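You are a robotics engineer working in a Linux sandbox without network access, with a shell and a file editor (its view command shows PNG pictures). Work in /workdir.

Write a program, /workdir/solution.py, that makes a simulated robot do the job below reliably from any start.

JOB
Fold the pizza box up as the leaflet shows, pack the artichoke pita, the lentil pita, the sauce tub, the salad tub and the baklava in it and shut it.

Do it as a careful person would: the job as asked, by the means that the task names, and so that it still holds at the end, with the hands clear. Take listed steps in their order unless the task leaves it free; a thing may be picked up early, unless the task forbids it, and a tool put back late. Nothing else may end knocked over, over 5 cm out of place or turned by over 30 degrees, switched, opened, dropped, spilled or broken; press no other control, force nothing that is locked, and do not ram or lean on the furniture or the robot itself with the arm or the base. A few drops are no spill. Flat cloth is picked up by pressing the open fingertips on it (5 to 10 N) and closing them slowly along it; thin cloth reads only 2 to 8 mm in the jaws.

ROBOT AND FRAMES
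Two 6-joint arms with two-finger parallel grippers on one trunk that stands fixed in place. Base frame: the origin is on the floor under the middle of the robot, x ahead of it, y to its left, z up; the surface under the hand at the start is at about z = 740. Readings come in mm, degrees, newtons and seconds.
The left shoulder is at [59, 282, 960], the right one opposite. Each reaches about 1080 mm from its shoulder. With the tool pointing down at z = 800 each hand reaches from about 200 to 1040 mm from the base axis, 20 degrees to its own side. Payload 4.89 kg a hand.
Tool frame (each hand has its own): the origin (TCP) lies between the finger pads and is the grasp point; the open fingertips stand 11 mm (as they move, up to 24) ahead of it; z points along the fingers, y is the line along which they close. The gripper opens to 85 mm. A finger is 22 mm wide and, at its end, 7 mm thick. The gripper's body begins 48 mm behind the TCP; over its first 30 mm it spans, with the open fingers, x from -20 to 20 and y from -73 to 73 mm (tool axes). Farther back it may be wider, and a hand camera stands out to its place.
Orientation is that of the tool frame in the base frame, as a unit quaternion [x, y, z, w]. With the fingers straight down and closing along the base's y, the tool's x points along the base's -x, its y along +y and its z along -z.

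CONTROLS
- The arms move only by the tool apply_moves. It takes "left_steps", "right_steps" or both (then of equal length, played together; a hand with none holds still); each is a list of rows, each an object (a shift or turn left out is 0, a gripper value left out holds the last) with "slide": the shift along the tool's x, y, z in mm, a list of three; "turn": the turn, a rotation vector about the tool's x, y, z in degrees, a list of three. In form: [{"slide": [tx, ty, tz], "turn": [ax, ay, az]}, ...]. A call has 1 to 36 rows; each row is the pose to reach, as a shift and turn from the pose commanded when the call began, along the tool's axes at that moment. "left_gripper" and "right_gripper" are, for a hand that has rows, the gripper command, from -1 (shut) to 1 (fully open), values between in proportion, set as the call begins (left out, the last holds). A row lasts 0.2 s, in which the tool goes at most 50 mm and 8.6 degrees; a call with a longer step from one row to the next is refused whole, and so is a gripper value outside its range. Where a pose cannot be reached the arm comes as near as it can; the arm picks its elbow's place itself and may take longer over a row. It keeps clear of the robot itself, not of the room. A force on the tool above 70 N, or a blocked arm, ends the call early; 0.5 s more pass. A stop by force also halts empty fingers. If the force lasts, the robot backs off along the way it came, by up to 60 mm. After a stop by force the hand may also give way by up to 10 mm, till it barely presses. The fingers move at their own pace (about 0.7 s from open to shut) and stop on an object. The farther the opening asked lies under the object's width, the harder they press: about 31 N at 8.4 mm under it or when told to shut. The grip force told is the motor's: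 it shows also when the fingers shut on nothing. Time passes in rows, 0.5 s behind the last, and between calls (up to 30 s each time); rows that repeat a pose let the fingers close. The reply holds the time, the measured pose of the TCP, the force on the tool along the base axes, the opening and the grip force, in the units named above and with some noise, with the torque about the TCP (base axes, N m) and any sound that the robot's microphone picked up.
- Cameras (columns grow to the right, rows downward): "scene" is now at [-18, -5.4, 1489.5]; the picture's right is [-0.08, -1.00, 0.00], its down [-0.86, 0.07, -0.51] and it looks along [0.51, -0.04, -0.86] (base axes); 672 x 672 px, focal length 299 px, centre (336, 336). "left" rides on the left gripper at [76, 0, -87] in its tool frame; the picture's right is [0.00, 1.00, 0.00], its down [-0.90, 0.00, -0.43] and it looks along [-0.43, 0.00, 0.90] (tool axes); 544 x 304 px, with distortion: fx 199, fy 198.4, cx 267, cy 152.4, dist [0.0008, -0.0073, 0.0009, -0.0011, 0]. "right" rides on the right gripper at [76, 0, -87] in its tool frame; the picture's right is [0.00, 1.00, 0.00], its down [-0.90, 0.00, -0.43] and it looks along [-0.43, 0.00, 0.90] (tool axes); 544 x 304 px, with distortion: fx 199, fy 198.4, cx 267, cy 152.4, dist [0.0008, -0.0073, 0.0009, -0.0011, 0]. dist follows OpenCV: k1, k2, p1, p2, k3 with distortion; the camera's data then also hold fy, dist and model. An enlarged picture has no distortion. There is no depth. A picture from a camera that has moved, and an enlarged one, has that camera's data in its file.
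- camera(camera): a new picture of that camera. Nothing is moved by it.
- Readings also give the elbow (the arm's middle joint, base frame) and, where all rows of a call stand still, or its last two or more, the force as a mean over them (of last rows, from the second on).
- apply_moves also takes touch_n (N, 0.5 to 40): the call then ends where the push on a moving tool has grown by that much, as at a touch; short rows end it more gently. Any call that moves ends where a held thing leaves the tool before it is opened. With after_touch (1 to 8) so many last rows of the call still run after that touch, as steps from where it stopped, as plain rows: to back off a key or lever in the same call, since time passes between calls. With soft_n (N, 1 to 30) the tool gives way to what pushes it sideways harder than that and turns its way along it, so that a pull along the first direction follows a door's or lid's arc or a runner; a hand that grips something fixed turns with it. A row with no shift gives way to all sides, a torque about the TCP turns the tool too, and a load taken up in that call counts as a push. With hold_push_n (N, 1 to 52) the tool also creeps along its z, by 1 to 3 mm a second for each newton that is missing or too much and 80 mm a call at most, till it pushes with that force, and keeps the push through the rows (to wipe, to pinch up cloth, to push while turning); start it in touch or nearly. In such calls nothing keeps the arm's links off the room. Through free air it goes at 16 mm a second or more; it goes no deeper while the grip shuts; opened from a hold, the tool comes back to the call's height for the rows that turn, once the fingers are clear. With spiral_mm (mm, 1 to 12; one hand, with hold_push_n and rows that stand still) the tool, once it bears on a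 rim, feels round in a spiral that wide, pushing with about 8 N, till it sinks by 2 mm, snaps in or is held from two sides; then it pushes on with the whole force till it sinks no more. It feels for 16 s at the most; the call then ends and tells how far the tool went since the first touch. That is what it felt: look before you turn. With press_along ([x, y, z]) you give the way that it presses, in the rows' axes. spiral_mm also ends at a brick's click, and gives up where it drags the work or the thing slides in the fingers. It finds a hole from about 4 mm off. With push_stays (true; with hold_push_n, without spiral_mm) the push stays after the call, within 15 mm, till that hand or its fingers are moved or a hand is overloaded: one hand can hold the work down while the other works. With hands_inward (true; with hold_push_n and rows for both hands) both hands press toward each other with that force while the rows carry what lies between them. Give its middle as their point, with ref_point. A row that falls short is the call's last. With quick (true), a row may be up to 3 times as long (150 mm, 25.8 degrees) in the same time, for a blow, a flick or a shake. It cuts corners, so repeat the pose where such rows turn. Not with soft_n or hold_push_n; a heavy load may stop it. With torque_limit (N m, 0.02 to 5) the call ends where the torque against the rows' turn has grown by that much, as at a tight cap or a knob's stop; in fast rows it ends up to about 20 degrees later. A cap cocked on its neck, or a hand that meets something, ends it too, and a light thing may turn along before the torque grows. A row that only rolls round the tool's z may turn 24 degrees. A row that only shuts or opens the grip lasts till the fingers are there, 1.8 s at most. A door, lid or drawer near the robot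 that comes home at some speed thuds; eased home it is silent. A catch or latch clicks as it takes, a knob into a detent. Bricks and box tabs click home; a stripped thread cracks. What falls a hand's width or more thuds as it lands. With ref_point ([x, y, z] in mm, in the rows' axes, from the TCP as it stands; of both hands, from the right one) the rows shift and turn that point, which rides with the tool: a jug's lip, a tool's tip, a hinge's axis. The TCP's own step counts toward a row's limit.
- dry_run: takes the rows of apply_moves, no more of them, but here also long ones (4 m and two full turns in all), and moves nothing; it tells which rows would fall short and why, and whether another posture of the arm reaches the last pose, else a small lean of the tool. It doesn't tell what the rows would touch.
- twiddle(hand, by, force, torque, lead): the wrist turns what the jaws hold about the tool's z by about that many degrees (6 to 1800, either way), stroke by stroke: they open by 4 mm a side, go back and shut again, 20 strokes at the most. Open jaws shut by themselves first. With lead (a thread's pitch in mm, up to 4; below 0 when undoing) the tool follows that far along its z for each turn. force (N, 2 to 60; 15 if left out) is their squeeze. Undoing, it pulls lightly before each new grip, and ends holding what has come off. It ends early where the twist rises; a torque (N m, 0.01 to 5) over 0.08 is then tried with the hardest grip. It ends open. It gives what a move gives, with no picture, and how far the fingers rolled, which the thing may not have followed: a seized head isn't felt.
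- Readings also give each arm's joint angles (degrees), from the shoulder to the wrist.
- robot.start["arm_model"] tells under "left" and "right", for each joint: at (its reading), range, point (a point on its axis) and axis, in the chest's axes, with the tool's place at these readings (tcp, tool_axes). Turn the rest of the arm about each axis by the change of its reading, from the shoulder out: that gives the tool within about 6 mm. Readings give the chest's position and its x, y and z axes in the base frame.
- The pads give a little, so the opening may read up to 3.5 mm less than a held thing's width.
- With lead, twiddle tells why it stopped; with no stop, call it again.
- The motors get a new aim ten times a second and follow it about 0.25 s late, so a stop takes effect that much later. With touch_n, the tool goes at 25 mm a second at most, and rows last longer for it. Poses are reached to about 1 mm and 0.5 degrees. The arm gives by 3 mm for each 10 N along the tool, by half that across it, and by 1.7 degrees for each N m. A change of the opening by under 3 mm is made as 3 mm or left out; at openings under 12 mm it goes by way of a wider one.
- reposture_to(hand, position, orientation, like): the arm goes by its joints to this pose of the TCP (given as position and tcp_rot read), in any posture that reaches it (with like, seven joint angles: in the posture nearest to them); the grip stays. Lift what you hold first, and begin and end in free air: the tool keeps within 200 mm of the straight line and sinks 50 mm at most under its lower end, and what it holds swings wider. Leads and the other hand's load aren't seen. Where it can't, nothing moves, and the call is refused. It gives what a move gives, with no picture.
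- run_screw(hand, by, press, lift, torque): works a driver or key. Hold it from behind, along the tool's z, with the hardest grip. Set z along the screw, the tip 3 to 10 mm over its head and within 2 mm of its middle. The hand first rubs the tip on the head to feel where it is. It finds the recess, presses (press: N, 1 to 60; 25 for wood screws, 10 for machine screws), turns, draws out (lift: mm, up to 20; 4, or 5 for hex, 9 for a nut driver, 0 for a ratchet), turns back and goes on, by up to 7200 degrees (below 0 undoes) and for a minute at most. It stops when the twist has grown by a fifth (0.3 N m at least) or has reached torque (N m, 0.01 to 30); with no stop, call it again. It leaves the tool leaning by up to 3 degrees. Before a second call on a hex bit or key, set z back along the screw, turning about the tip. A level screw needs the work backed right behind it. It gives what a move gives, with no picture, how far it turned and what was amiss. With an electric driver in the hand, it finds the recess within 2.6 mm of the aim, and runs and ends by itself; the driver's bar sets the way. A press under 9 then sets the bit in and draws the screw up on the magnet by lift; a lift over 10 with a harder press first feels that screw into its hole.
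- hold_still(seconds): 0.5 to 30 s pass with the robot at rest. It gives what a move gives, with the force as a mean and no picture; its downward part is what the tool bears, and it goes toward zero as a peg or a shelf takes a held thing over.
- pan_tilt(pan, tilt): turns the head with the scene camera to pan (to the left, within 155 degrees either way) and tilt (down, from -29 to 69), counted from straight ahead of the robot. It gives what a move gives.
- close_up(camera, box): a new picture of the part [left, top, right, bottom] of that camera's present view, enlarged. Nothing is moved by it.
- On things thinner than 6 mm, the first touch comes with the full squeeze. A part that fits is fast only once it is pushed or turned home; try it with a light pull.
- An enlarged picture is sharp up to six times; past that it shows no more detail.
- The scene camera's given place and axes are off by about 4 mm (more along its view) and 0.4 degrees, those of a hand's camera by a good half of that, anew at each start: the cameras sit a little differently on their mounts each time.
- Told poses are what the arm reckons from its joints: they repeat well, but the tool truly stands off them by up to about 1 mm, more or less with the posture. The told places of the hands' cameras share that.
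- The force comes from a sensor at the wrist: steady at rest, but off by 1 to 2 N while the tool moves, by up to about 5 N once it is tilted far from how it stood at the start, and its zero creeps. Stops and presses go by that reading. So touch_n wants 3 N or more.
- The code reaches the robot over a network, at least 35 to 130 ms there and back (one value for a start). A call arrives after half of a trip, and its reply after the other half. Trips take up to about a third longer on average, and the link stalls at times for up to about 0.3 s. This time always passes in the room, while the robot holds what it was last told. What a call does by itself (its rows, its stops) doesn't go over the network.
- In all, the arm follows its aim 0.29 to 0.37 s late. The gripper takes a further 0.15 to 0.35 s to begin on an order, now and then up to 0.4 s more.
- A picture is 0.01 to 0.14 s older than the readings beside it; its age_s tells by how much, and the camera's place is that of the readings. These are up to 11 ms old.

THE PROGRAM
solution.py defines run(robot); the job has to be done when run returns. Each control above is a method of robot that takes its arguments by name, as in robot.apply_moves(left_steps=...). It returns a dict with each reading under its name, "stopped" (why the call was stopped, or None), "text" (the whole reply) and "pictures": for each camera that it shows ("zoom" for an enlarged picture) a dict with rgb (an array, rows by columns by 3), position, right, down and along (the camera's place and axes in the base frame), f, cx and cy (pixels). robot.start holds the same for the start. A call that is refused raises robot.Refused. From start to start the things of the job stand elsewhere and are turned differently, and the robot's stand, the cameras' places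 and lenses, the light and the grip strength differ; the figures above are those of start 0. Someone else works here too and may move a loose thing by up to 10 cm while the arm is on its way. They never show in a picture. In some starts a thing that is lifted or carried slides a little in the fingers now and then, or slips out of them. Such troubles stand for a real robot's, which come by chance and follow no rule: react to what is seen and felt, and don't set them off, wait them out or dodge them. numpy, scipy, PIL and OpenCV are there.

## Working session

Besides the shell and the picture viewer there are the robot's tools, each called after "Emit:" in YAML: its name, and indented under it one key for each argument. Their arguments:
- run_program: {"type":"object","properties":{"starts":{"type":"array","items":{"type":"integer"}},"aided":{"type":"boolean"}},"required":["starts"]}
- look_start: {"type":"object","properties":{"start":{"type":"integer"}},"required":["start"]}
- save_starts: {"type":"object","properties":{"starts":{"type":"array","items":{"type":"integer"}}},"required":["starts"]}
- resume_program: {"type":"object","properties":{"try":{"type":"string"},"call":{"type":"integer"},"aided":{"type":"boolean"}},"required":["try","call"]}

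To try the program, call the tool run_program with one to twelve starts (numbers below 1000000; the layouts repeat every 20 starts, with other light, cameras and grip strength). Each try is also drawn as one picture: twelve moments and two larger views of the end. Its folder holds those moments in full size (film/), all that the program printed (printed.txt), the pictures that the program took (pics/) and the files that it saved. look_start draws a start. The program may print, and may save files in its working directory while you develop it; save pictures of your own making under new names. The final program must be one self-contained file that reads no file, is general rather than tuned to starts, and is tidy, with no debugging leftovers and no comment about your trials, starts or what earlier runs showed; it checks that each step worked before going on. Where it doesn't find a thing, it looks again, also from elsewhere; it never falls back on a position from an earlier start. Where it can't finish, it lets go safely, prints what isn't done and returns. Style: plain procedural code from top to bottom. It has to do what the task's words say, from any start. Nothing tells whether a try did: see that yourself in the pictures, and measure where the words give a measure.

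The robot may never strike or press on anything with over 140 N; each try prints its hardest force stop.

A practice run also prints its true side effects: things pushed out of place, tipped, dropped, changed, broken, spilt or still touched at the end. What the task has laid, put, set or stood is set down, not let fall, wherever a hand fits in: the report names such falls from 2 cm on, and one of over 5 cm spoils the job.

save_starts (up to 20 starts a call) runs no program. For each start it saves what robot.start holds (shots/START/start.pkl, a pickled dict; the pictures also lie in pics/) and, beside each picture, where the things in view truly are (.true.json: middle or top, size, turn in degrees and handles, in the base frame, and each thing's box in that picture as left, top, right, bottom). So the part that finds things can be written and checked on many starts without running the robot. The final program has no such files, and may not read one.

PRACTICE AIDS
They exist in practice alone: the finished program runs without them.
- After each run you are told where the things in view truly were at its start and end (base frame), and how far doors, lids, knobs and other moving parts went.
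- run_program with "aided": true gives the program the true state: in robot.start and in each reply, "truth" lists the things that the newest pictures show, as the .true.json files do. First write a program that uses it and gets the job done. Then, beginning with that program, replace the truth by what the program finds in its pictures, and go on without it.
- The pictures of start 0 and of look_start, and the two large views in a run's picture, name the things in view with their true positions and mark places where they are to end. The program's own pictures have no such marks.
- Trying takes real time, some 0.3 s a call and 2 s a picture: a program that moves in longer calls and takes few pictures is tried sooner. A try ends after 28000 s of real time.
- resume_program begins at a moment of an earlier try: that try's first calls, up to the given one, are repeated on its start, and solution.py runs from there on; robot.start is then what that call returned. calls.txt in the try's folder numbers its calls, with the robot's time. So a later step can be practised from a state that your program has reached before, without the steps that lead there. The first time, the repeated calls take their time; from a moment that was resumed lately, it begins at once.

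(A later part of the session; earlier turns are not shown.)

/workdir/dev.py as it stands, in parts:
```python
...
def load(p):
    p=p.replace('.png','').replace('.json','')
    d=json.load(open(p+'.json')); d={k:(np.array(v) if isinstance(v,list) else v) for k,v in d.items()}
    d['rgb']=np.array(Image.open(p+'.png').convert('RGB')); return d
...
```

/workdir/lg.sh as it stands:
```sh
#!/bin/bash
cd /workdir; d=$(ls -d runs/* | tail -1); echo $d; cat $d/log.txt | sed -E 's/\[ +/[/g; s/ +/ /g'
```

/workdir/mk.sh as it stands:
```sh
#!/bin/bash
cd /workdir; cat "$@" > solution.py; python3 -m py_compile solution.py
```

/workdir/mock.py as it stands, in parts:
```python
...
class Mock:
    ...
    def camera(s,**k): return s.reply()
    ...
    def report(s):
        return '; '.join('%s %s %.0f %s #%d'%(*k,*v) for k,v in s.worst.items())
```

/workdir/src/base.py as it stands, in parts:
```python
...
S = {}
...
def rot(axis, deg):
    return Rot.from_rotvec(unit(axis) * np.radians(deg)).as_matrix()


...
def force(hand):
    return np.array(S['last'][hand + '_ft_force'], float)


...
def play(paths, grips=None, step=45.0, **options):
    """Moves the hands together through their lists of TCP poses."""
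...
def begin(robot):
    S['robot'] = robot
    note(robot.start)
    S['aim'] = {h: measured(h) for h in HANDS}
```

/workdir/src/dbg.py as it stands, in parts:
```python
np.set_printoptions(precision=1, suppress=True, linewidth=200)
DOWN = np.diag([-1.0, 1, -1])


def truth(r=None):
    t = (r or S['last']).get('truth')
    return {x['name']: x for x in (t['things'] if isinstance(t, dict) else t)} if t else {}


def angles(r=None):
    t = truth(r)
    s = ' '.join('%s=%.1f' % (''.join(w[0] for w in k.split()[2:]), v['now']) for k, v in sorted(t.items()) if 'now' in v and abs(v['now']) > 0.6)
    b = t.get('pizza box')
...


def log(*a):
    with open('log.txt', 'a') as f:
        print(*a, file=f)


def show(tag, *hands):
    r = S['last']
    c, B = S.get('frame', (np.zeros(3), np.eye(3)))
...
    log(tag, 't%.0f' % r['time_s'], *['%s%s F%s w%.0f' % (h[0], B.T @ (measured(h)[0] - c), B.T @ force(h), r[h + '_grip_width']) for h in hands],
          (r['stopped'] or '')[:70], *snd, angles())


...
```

```bash
cd /workdir
cat >> src/base.py <<'E'


UP = np.array([0.0, 0.0, 1.0])
DOWN = np.diag([-1.0, 1.0, -1.0])
SIDE = {'left': 1, 'right': -1}
OTHER = {'left': 'right', 'right': 'left'}


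def finger_length(width):
    return 24 - 57.15 * (1 - np.sqrt(1 - ((width / 2 - 6.5) / 57.15) ** 2))


def attitude(yaw, lean=(0, 0)):
    """The tool pointing down, turned by yaw, its upper end leaning toward x and y."""
    return Rot.from_rotvec([-lean[1], lean[0], 0], degrees=True).as_matrix() @ rot(UP, yaw) @ DOWN


def heading(hand, p):
    d = p[:2] - [60, 420 * SIDE[hand]]
    return np.degrees(np.arctan2(d[1], d[0]) + SIDE[hand] * np.arcsin(min(1, 137.5 / np.linalg.norm(d))))


def split(hand, pose):
    """Yaw and lean of a pose, the yaw within half a turn of the arm's heading."""
    p, r = pose
    up = -r[:, 2]
    lean = up[:2] / max(np.linalg.norm(up[:2]), 1e-9) * np.degrees(np.arccos(np.clip(up[2], -1, 1)))
    flat = (attitude(0, lean) @ DOWN).T @ r @ DOWN
    ahead = heading(hand, p + 242 * up)
    return ahead + (np.degrees(np.arctan2(flat[1, 0], flat[0, 0])) - ahead + 180) % 360 - 180, lean


def swing(hand, a, b, parts=4):
    """Poses from a to b that turn the way which the wrist allows."""
    (ya, la), (yb, lb) = split(hand, a), split(hand, b)
    return [(a[0] + (b[0] - a[0]) * t, attitude(ya + (yb - ya) * t, la + (lb - la) * t))
            for t in np.arange(1, parts + 1) / parts]


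def raised(pose, height):
    p, r = pose
    return np.array([p[0], p[1], max(p[2], S['table'] + height)]), r


def travel(goals, grips=None, height=100):
    """Takes the hands up, over and down to their goals."""
    paths = {}
    for hand, goal in goals.items():
        up = raised(S['aim'][hand], height)
        paths[hand] = [up] + swing(hand, up, raised(goal, height)) + [goal]
    return play(paths, grips)
E
cat > src/fold.py <<'E'


def on_box(x, y, z):
    return S['box'][0] + S['box'][1] @ [x, y, z]


def box_pose(point, yaw, lean=(0, 0), spot=(0, 0, 0)):
    """The TCP pose that puts a spot of the tool at a point of the box's frame."""
    r = S['box'][1] @ attitude(yaw, lean)
    return on_box(*point) - r @ np.array(spot, float), r


def box_force(hand):
    return S['box'][1].T @ force(hand)


def hold_pose(hand, x, y, lean=20, width=70):
    return box_pose((x, y, 6), -90 * SIDE[hand], (0, lean * SIDE[hand]), (11, 0, finger_length(width)))


def press_down(hand, newtons):
    pose = S['aim'][hand]
    play({hand: [pose] * 3}, hold_push_n=newtons, push_stays=True, press_along=(pose[1].T @ -UP).tolist())


def fold_side(s):
    hand = 'left' if s > 0 else 'right'
    holder, own, width = OTHER[hand], SIDE[hand], 30
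    spot = (11, s * own * width / 2, finger_length(width))

    def tip(x, z, lean=0):
        return box_pose((s * x, own * (21 + lean), z), -90 * own, (8 * s, own * lean), spot)

    travel({hand: tip(163, 6), holder: hold_pose(holder, -s * 40, -own * 25)}, {hand: width, holder: 70})
    press_down(holder, 40)
    show('hold', holder)
    x0 = 154.5 - 11
    play({hand: [tip(163, -1), tip(156, -1.5), tip(150, -1.5), tip(x0, -1.5), tip(x0, -1.5)]})
    show('edge', hand)
    arc = [tip(x0 - 53 * (1 - np.cos(a)), 53 * np.sin(a)) for a in np.radians([3, 7, 12, 17, 23, 30])]
    play({hand: arc + [tip(132, 32), tip(122, 36, 4)]})
    show('pried', hand)
    play({hand: [tip(110, 38, 8), tip(98, 40, 12), tip(85, 38, 16), tip(73, 31, 20), tip(64, 21, 20), tip(60, 12, 20), tip(60, 5, 20), tip(60, 5, 20)]})
    show('flat', hand, holder)
    play({hand: [tip(64, 21, 20), tip(75, 35, 20), tip(92, 45, 20), tip(110, 48, 20), tip(115, 70, 20)]})
    show('free', hand)


def fold_ear(s, end):
    hand = 'left' if end > 0 else 'right'
    holder, own, width = OTHER[hand], SIDE[hand], 45

    def inner(u, v, z=33):
        return box_pose((s * (101.5 - u + width / 2), end * (104 + v), z), -90 * own, (0, 0), (0, 0, finger_length(width)))

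    if S.get('holding') == (holder, end):
        travel({hand: inner(-28, 38)}, {hand: width})
    else:
        travel({hand: inner(-28, 38), holder: hold_pose(holder, 0, -end * 45, 20 if end < 0 else 8)}, {hand: width, holder: 70})
        press_down(holder, 20)
        S['holding'] = holder, end
    play({hand: [inner(-5, 38), inner(15, 36), inner(30, 26), inner(38, 12), inner(38, -5), inner(32, -18), inner(25.5, -26)]})
    show('swept', hand)
    play({hand: [inner(25.5, -26)]}, {hand: 4})
    show('squeezed', hand)
    play({hand: [inner(25.5, -26)] * 2 + [inner(33, -15), inner(36, 0), inner(30, 14), inner(28, 16, 65)]}, {hand: width})
    show('free', hand)


def fold_front():
    hand, holder, width = 'right', 'left', 40
    length = finger_length(width)

    def outer(y, z):
        return box_pose((0, -y, z), 0, (0, -6), (0, -width / 2, length))

    def inner(y, z):
        return box_pose((0, -y, z), 0, (0, 0), (0, width / 2, length))

    travel({hand: outer(226, 6)}, {hand: width})
    y0 = 217.5 - 7
    play({hand: [outer(226, -1), outer(219, -1.5), outer(y0, -1.5), outer(y0, -1.5)]})
    show('edge', hand)
    arc = [outer(y0 - 111 * (1 - np.cos(a)), 111 * np.sin(a)) for a in np.radians([2, 5, 9, 14, 20, 27, 35])]
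    play({hand: arc + [outer(178, 72), outer(165, 80), outer(150, 88)]})
    show('pried', hand)
    play({hand: [outer(175, 85), outer(215, 85), inner(235, 85), inner(235, 36)]})
    show('under', hand)
    arc = [inner(111 + 96 * np.cos(a), 1.5 + 96 * np.sin(a)) for a in np.radians([25, 40, 55, 70, 85])]
    play({hand: arc + [inner(105, 97)]})
    show('up', hand)
    play({hand: [inner(92, 94), inner(80, 84), inner(72, 72), inner(70, 58)]})
    show('over', hand)
    play({hand: [inner(70, 46), inner(70, 34), inner(70, 22), inner(70, 14)]})
    show('down', hand)
    robot_snap()
    play({holder: [raised(S['aim'][holder], 40)]})
    play({hand: [S['aim'][hand]]}, {hand: 0})
    S['holding'] = None
    show('squeezed', hand)
    play({hand: [S['aim'][hand]]}, {hand: 30})
    show('open', hand)
    robot_snap()
E
cat >> src/dbg.py <<'E'


def robot_snap():
    for c in ('left', 'right'):
        S['robot'].camera(camera=c)


def true_frame():
    b = truth().get('pizza box')
    if b and not S.get('mock'):
        S['box'] = np.array([b['centre'][0], b['centre'][1], 740.0]), rot(UP, b['yaw'])
    S['frame'] = S['box']


class Counted:
    def __init__(self, robot):
        self.r = robot
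        self.n = 0

    def __getattr__(self, k):
        v = getattr(self.r, k)
        if not callable(v) or k == 'Refused':
            return v

        def f(**a):
            self.n += 1
            return v(**a)
        return f


def staged(robot, stages, resume=None):
    import pickle
    mock = hasattr(robot, 'report')
    S.clear()
    begin(Counted(robot))
    S['table'] = 740.0
    if mock:
        b = truth()['pizza box']
        S['box'] = np.array([b['centre'][0], b['centre'][1], 740.0]), rot(UP, b['yaw'])
        S['mock'] = True
    elif resume:
        st = pickle.load(open('/workdir/runs/%s/state_%d.pkl' % resume, 'rb'))
        S['robot'].n = resume[1]
        S.update(st)
    for name, fn in stages:
        robot.tag = name
        true_frame()
        log('==', name, 'from call', S['robot'].n)
        fn()
        if not mock:
            pickle.dump({k: v for k, v in S.items() if k not in ('robot', 'last')}, open('state_%d.pkl' % S['robot'].n, 'wb'))
    log('== end at call', S['robot'].n)
E
python3 - <<'E'
s=open('/workdir/src/dbg.py').read()
s=s.replace("DOWN = np.diag([-1.0, 1, -1])\n","").replace("def log(*a):\n","def log(*a):\n    if S.get('mock'):\n        return\n").replace("        robot.tag = name\n","        if mock:\n            robot.tag = name\n")
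s=s.replace("'%s=%.1f' % (''.join","'%s=%.0f' % (''.join").replace("abs(v['now']) > 0.6","abs(v['now']) > 1.5")
open('/workdir/src/dbg.py','w').write(s)
E
cat > src/e1.py <<'E'


def run(robot):
    staged(robot, [('far', lambda: fold_side(1)), ('near', lambda: fold_side(-1)), ('ear1', lambda: fold_ear(1, -1)), ('ear2', lambda: fold_ear(-1, -1)), ('front', fold_front)])
E
cat > chk.py <<'E'
import sys, mock, importlib
sol=importlib.import_module('solution')
for i in map(int,sys.argv[1:] or range(20)):
    m=mock.Mock(i); sol.run(m); print(i,'t%.0f'%m.t,m.report())
E
./mk.sh src/base.py src/fold.py src/dbg.py src/e1.py; python3 chk.py 1 2 9 13 17
```

```text
1 t61 
2 t61 far left leaflet -15 link1 #1; ear1 right leaflet -14 link-1 #13
9 t61 ear1 right ik -1 reach 847 #13; ear2 right ik -1 reach 867 #18
13 t61 
17 t61 far left leaflet -11 link1 #3; ear1 right leaflet -15 link-1 #13
```

Emit:
run_program:
  starts: [1]
  aided: true

```text
start 1: the program ran to its end; ended at 76 s after 35 calls; force stops 1, the hardest at 70 N; side effects: none; picture: runs/013_start1/film.png
truly, at the start (base frame, mm): pizza box middle [417.0, 197.0, 741.0], turned 0.0 degrees; artichoke pita middle [369.0, -51.0, 753.0], turned 12.0 degrees; pizza box inside top [417.0, 199.0, 743.0], turned 0.0 degrees; lentil pita middle [520.0, -71.0, 753.0], turned 17.0 degrees; sauce tub middle [285.0, -171.0, 754.0], turned 54.0 degrees; salad tub middle [524.0, -193.0, 754.0], turned 119.0 degrees; baklava middle [439.0, -168.0, 752.0], turned 91.0 degrees; pizza box right back ear middle [544.0, 331.0, 741.0], turned to 0.0 degrees (shut 90.0, open 0.0); box leaflet middle [739.0, 124.0, 873.0], turned -92.0 degrees; pizza box right side middle [545.0, 198.0, 741.0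], turned to 0.0 degrees (shut 90.0, open 0.0); pizza box right lid wing middle [533.0, 463.0, 741.0], turned to 0.0 degrees (shut 90.0, open 0.0); pizza box back wall middle [416.0, 331.0, 741.0], turned to -0.0 degrees (shut 90.0, open 0.0); slotted comb middle [564.0, -465.0, 764.0], turned -90.0 degrees; slotted comb middle [516.0, -465.0, 764.0], turned -90.0 degrees; medium divider middle [380.0, -365.0, 782.0], turned 0.0 degrees; tall divider middle [380.0, -405.0, 790.0], turned 0.0 degrees
truly, at the end (base frame, mm): pizza box middle [435.0, 219.0, 741.0], turned 14.0 degrees; artichoke pita middle [368.0, -52.0, 753.0], turned 11.0 degrees; pizza box inside top [435.0, 221.0, 743.0], turned 14.0 degrees; lentil pita middle [520.0, -71.0, 753.0], turned 17.0 degrees; sauce tub middle [285.0, -171.0, 754.0], turned 54.0 degrees; salad tub middle [524.0, -193.0, 754.0], turned 119.0 degrees; baklava middle [439.0, -168.0, 752.0], turned 91.0 degrees; pizza box front wall middle [468.0, 90.0, 742.0], turned to 0.0 degrees (shut 90.0, open 0.0); pizza box wall top middle [476.0, 61.0, 742.0], turned to 0.0 degrees (shut 90.0, open 0.0); pizza box left front ear middle [344.0, 59.0, 742.0], turned to 0.1 degrees (shut 90.0, open 0.0); pizza box inner wall middle [483.0, 33.0, 742.0], turned to -0.0 degrees (shut 90.0, open 0.0); pizza box back wall middle [402.0, 349.0, 742.0], turned to 0.0 degrees (shut 90.0, open 0.0); pizza box right side middle [536.0, 245.0, 768.0], turned to 84.6 degrees (shut 90.0, open 0.0); pizza box left side middle [311.0, 188.0, 742.0], turned to 0.5 degrees (shut 90.0, open 0.0); pizza box right front ear middle [547.0, 120.0, 770.0], turned to 43.7 degrees (shut 90.0, open 0.0); pizza box left back ear middle [279.0, 316.0, 742.0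], turned to 0.2 degrees (shut 90.0, open 0.0)
truly, parts that move: pizza box right back ear turns from 90 (shut) to 0 (open) degrees: 0 at the start, -76.9 to 0 on the way, -36.9 at the end; pizza box right side turns from 90 (shut) to 0 (open) degrees: 0 at the start, 0 to 160.8 on the way, 84.6 at the end; pizza box right lid wing turns from 90 (shut) to 0 (open) degrees: 0 at the start, 0 to 0 on the way, 0 at the end; pizza box back wall turns from 90 (shut) to 0 (open) degrees: -0 at the start, -0 to 0.4 on the way, 0 at the end; pizza box left side turns from 90 (shut) to 0 (open) degrees: 0 at the start, 0 to 0.6 on the way, 0.5 at the end; pizza box front wall turns from 90 (shut) to 0 (open) degrees: -0 at the start, -0 to 0.2 on the way, 0 at the end; pizza box left front ear turns from 90 (shut) to 0 (open) degrees: -0 at the start, -0 to 0.1 on the way, 0.1 at the end; pizza box right front ear turns from 90 (shut) to 0 (open) degrees: -0 at the start, -76.9 to 84.9 on the way, 43.7 at the end
```

```bash
cd /workdir; ./lg.sh
```

```text
runs/013_start1cat: runs/013_start1/log.txt: No such file or directory
```

```bash
cd /workdir; ls; ls runs; cat src/base.py
```

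```text
__pycache__
chk.py
dev.py
kin.py
lg.sh
mk.sh
mock.py
pics
runs
shots
solution.py
src
start0
002_start12
003_start1
004_start1
005_start1
006_start1
007_start1
008_start1
009_start1
010_start1
011_start1
012_start1
013_start1
import numpy as np
import cv2
from scipy.spatial.transform import Rotation as Rot

HANDS = ('left', 'right')
S = {}


def unit(v):
    v = np.asarray(v, float)
    return v / np.linalg.norm(v)


def rot(axis, deg):
    return Rot.from_rotvec(unit(axis) * np.radians(deg)).as_matrix()


def note(reply):
    S['last'] = reply
    return reply


def measured(hand):
    r = S['last']
    return np.array(r[hand + '_position'], float), Rot.from_quat(r[hand + '_tcp_rot']).as_matrix()


def force(hand):
    return np.array(S['last'][hand + '_ft_force'], float)


def between(a, b, t):
    turn = Rot.from_matrix(a[1].T @ b[1]).as_rotvec()
    return a[0] + (b[0] - a[0]) * t, a[1] @ Rot.from_rotvec(turn * t).as_matrix()


def gap(a, b):
    return np.linalg.norm(b[0] - a[0]), np.degrees(Rot.from_matrix(a[1].T @ b[1]).magnitude())


def play(paths, grips=None, step=45.0, **options):
    """Moves the hands together through their lists of TCP poses."""
    grips = grips or {}
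    count = max(len(p) for p in paths.values())
    paths = {h: [S['aim'][h]] + list(p) + [p[-1]] * (count - len(p)) for h, p in paths.items()}
    rows = {h: [] for h in paths}
    for k in range(count):
        gaps = [gap(p[k], p[k + 1]) for p in paths.values()]
        n = max(1, int(np.ceil(max(max(d / step, a / 8.0) for d, a in gaps) - 1e-6)))
        for h, p in paths.items():
            rows[h] += [between(p[k], p[k + 1], (i + 1) / n) for i in range(n)]
    total = len(next(iter(rows.values())))
    for first in range(0, total, 36):
        args = dict(options)
        for h in rows:
            p0, r0 = S['aim'][h]
            args[h + '_steps'] = [{'slide': (r0.T @ (p - p0)).tolist(),
                                   'turn': Rot.from_matrix(r0.T @ r).as_rotvec(degrees=True).tolist()}
                                  for p, r in rows[h][first:first + 36]]
            if h in grips:
                args[h + '_gripper'] = float(np.clip(grips[h] / 42.5 - 1, -1, 1))
        reply = note(S['robot'].apply_moves(**args))
        for h in rows:
            S['aim'][h] = rows[h][first:first + 36][-1]
            if reply['stopped'] or 'hold_push_n' in options:
                S['aim'][h] = measured(h)
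        if reply['stopped']:
            break
    return reply


def begin(robot):
    S['robot'] = robot
    note(robot.start)
    S['aim'] = {h: measured(h) for h in HANDS}


UP = np.array([0.0, 0.0, 1.0])
DOWN = np.diag([-1.0, 1.0, -1.0])
SIDE = {'left': 1, 'right': -1}
OTHER = {'left': 'right', 'right': 'left'}


def finger_length(width):
    return 24 - 57.15 * (1 - np.sqrt(1 - ((width / 2 - 6.5) / 57.15) ** 2))


def attitude(yaw, lean=(0, 0)):
    """The tool pointing down, turned by yaw, its upper end leaning toward x and y."""
    return Rot.from_rotvec([-lean[1], lean[0], 0], degrees=True).as_matrix() @ rot(UP, yaw) @ DOWN


def heading(hand, p):
    d = p[:2] - [60, 420 * SIDE[hand]]
    return np.degrees(np.arctan2(d[1], d[0]) + SIDE[hand] * np.arcsin(min(1, 137.5 / np.linalg.norm(d))))


def split(hand, pose):
    """Yaw and lean of a pose, the yaw within half a turn of the arm's heading."""
    p, r = pose
    up = -r[:, 2]
    lean = up[:2] / max(np.linalg.norm(up[:2]), 1e-9) * np.degrees(np.arccos(np.clip(up[2], -1, 1)))
    flat = (attitude(0, lean) @ DOWN).T @ r @ DOWN
    ahead = heading(hand, p + 242 * up)
    return ahead + (np.degrees(np.arctan2(flat[1, 0], flat[0, 0])) - ahead + 180) % 360 - 180, lean


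def swing(hand, a, b, parts=4):
    """Poses from a to b that turn the way which the wrist allows."""
    (ya, la), (yb, lb) = split(hand, a), split(hand, b)
    return [(a[0] + (b[0] - a[0]) * t, attitude(ya + (yb - ya) * t, la + (lb - la) * t))
            for t in np.arange(1, parts + 1) / parts]


def raised(pose, height):
    p, r = pose
    return np.array([p[0], p[1], max(p[2], S['table'] + height)]), r


def travel(goals, grips=None, height=100):
    """Takes the hands up, over and down to their goals."""
    paths = {}
    for hand, goal in goals.items():
        up = raised(S['aim'][hand], height)
        paths[hand] = [up] + swing(hand, up, raised(goal, height)) + [goal]
    return play(paths, grips)
```

```bash
cd /workdir; cat src/fold.py; cat src/dbg.py; cat src/e1.py; cat mk.sh lg.sh chk.py; ls runs/013_start1 runs/013_start1/*/; cat runs/013_start1/calls.txt | cut -c1-200
```

```text
def on_box(x, y, z):
    return S['box'][0] + S['box'][1] @ [x, y, z]


def box_pose(point, yaw, lean=(0, 0), spot=(0, 0, 0)):
    """The TCP pose that puts a spot of the tool at a point of the box's frame."""
    r = S['box'][1] @ attitude(yaw, lean)
    return on_box(*point) - r @ np.array(spot, float), r


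def box_force(hand):
    return S['box'][1].T @ force(hand)


def hold_pose(hand, x, y, lean=20, width=70):
    return box_pose((x, y, 6), -90 * SIDE[hand], (0, lean * SIDE[hand]), (11, 0, finger_length(width)))


def press_down(hand, newtons):
    pose = S['aim'][hand]
    play({hand: [pose] * 3}, hold_push_n=newtons, push_stays=True, press_along=(pose[1].T @ -UP).tolist())


def fold_side(s):
    hand = 'left' if s > 0 else 'right'
    holder, own, width = OTHER[hand], SIDE[hand], 30
    spot = (11, s * own * width / 2, finger_length(width))

    def tip(x, z, lean=0):
        return box_pose((s * x, own * (21 + lean), z), -90 * own, (8 * s, own * lean), spot)

    travel({hand: tip(163, 6), holder: hold_pose(holder, -s * 40, -own * 25)}, {hand: width, holder: 70})
    press_down(holder, 40)
    show('hold', holder)
    x0 = 154.5 - 11
    play({hand: [tip(163, -1), tip(156, -1.5), tip(150, -1.5), tip(x0, -1.5), tip(x0, -1.5)]})
    show('edge', hand)
    arc = [tip(x0 - 53 * (1 - np.cos(a)), 53 * np.sin(a)) for a in np.radians([3, 7, 12, 17, 23, 30])]
    play({hand: arc + [tip(132, 32), tip(122, 36, 4)]})
    show('pried', hand)
    play({hand: [tip(110, 38, 8), tip(98, 40, 12), tip(85, 38, 16), tip(73, 31, 20), tip(64, 21, 20), tip(60, 12, 20), tip(60, 5, 20), tip(60, 5, 20)]})
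    show('flat', hand, holder)
    play({hand: [tip(64, 21, 20), tip(75, 35, 20), tip(92, 45, 20), tip(110, 48, 20), tip(115, 70, 20)]})
    show('free', hand)


def fold_ear(s, end):
    hand = 'left' if end > 0 else 'right'
    holder, own, width = OTHER[hand], SIDE[hand], 45

    def inner(u, v, z=33):
        return box_pose((s * (101.5 - u + width / 2), end * (104 + v), z), -90 * own, (0, 0), (0, 0, finger_length(width)))

    if S.get('holding') == (holder, end):
        travel({hand: inner(-28, 38)}, {hand: width})
    else:
        travel({hand: inner(-28, 38), holder: hold_pose(holder, 0, -end * 45, 20 if end < 0 else 8)}, {hand: width, holder: 70})
        press_down(holder, 20)
        S['holding'] = holder, end
    play({hand: [inner(-5, 38), inner(15, 36), inner(30, 26), inner(38, 12), inner(38, -5), inner(32, -18), inner(25.5, -26)]})
    show('swept', hand)
    play({hand: [inner(25.5, -26)]}, {hand: 4})
    show('squeezed', hand)
    play({hand: [inner(25.5, -26)] * 2 + [inner(33, -15), inner(36, 0), inner(30, 14), inner(28, 16, 65)]}, {hand: width})
    show('free', hand)


def fold_front():
    hand, holder, width = 'right', 'left', 40
    length = finger_length(width)

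    def outer(y, z):
        return box_pose((0, -y, z), 0, (0, -6), (0, -width / 2, length))

    def inner(y, z):
        return box_pose((0, -y, z), 0, (0, 0), (0, width / 2, length))

    travel({hand: outer(226, 6)}, {hand: width})
    y0 = 217.5 - 7
    play({hand: [outer(226, -1), outer(219, -1.5), outer(y0, -1.5), outer(y0, -1.5)]})
    show('edge', hand)
    arc = [outer(y0 - 111 * (1 - np.cos(a)), 111 * np.sin(a)) for a in np.radians([2, 5, 9, 14, 20, 27, 35])]
    play({hand: arc + [outer(178, 72), outer(165, 80), outer(150, 88)]})
    show('pried', hand)
    play({hand: [outer(175, 85), outer(215, 85), inner(235, 85), inner(235, 36)]})
    show('under', hand)
    arc = [inner(111 + 96 * np.cos(a), 1.5 + 96 * np.sin(a)) for a in np.radians([25, 40, 55, 70, 85])]
    play({hand: arc + [inner(105, 97)]})
    show('up', hand)
    play({hand: [inner(92, 94), inner(80, 84), inner(72, 72), inner(70, 58)]})
    show('over', hand)
    play({hand: [inner(70, 46), inner(70, 34), inner(70, 22), inner(70, 14)]})
    show('down', hand)
    robot_snap()
    play({holder: [raised(S['aim'][holder], 40)]})
    play({hand: [S['aim'][hand]]}, {hand: 0})
    S['holding'] = None
    show('squeezed', hand)
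    play({hand: [S['aim'][hand]]}, {hand: 30})
    show('open', hand)
    robot_snap()


np.set_printoptions(precision=1, suppress=True, linewidth=200)


def truth(r=None):
    t = (r or S['last']).get('truth')
    return {x['name']: x for x in (t['things'] if isinstance(t, dict) else t)} if t else {}


def angles(r=None):
    t = truth(r)
    s = ' '.join('%s=%.0f' % (''.join(w[0] for w in k.split()[2:]), v['now']) for k, v in sorted(t.items()) if 'now' in v and abs(v['now']) > 1.5)
    b = t.get('pizza box')
    return s + (' box %d,%d,%d y%d t%d' % (*b['centre'], b['yaw'], b['tilt']) if b else '')


def log(*a):
    if S.get('mock'):
        return
    with open('log.txt', 'a') as f:
        print(*a, file=f)


def show(tag, *hands):
    r = S['last']
    c, B = S.get('frame', (np.zeros(3), np.eye(3)))
    snd = [l for l in r['text'].split('\n') if 'sound' in l or 'heard' in l]
    log(tag, 't%.0f' % r['time_s'], *['%s%s F%s w%.0f' % (h[0], B.T @ (measured(h)[0] - c), B.T @ force(h), r[h + '_grip_width']) for h in hands],
          (r['stopped'] or '')[:70], *snd, angles())


def snap(p, size=112, cam='scene'):
    c = S['robot'].start['pictures']['scene'] if 'scenecam' not in S else S['scenecam']
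    d = np.asarray(p) - c['position']
    u = c['cx'] + c['f'] * (d @ c['right']) / (d @ c['along'])
    v = c['cy'] + c['f'] * (d @ c['down']) / (d @ c['along'])
    return S['robot'].close_up(camera=cam, box=[int(u - size / 2), int(v - size / 2), int(u + size / 2), int(v + size / 2)])


def robot_snap():
    for c in ('left', 'right'):
        S['robot'].camera(camera=c)


def true_frame():
    b = truth().get('pizza box')
    if b and not S.get('mock'):
        S['box'] = np.array([b['centre'][0], b['centre'][1], 740.0]), rot(UP, b['yaw'])
    S['frame'] = S['box']


class Counted:
    def __init__(self, robot):
        self.r = robot
        self.n = 0

    def __getattr__(self, k):
        v = getattr(self.r, k)
        if not callable(v) or k == 'Refused':
            return v

        def f(**a):
            self.n += 1
            return v(**a)
        return f


def staged(robot, stages, resume=None):
    import pickle
    mock = hasattr(robot, 'report')
    S.clear()
    begin(Counted(robot))
    S['table'] = 740.0
    if mock:
        b = truth()['pizza box']
        S['box'] = np.array([b['centre'][0], b['centre'][1], 740.0]), rot(UP, b['yaw'])
        S['mock'] = True
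    elif resume:
        st = pickle.load(open('/workdir/runs/%s/state_%d.pkl' % resume, 'rb'))
        S['robot'].n = resume[1]
        S.update(st)
    for name, fn in stages:
        if mock:
            robot.tag = name
        true_frame()
        log('==', name, 'from call', S['robot'].n)
        fn()
        if not mock:
            pickle.dump({k: v for k, v in S.items() if k not in ('robot', 'last')}, open('state_%d.pkl' % S['robot'].n, 'wb'))
    log('== end at call', S['robot'].n)


def run(robot):
    staged(robot, [('far', lambda: fold_side(1)), ('near', lambda: fold_side(-1)), ('ear1', lambda: fold_ear(1, -1)), ('ear2', lambda: fold_ear(-1, -1)), ('front', fold_front)])
#!/bin/bash
cd /workdir; cat "$@" > solution.py; python3 -m py_compile solution.py
#!/bin/bash
cd /workdir; d=$(ls -d runs/* | tail -1); echo $d; cat $d/log.txt | sed -E 's/\[ +/[/g; s/ +/ /g'
import sys, mock, importlib
sol=importlib.import_module('solution')
for i in map(int,sys.argv[1:] or range(20)):
    m=mock.Mock(i); sol.run(m); print(i,'t%.0f'%m.t,m.report())
runs/013_start1:
calls.txt
film
film.png
pics
printed.txt
solution.py

runs/013_start1/film/:
00_0s.png
01_5s.png
02_12s.png
03_24s.png
04_30s.png
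05_38s.png
06_46s.png
07_51s.png
08_59s.png
09_71s.png
10_76s.png
11_76s.png

runs/013_start1/pics/:
000_left.json
000_left.png
000_right.json
000_right.png
000_scene.json
000_scene.png
040_left.json
040_left.png
041_right.json
041_right.png
046_left.json
046_left.png
047_right.json
047_right.png
1 5.2 s apply_moves
2 7.5 s apply_moves
3 10.0 s apply_moves
4 12.4 s apply_moves
5 15.9 s apply_moves
6 18.4 s apply_moves
7 19.9 s apply_moves
8 21.3 s apply_moves
9 23.5 s apply_moves
10 25.9 s apply_moves
11 28.3 s apply_moves
12 30.1 s apply_moves
13 33.3 s apply_moves
14 34.7 s apply_moves
15 37.8 s apply_moves
16 40.4 s apply_moves
17 45.5 s apply_moves
18 48.5 s apply_moves
19 50.8 s apply_moves
20 52.4 s apply_moves
21 55.0 s apply_moves
22 58.8 s apply_moves
23 60.4 s apply_moves
24 63.2 s apply_moves
25 65.3 s apply_moves
26 67.3 s apply_moves
27 68.9 s apply_moves
28 70.5 s apply_moves
29 70.7 s camera
30 70.8 s camera
31 71.9 s apply_moves
32 74.4 s apply_moves
33 76.0 s apply_moves
34 76.2 s camera
35 76.3 s camera
```

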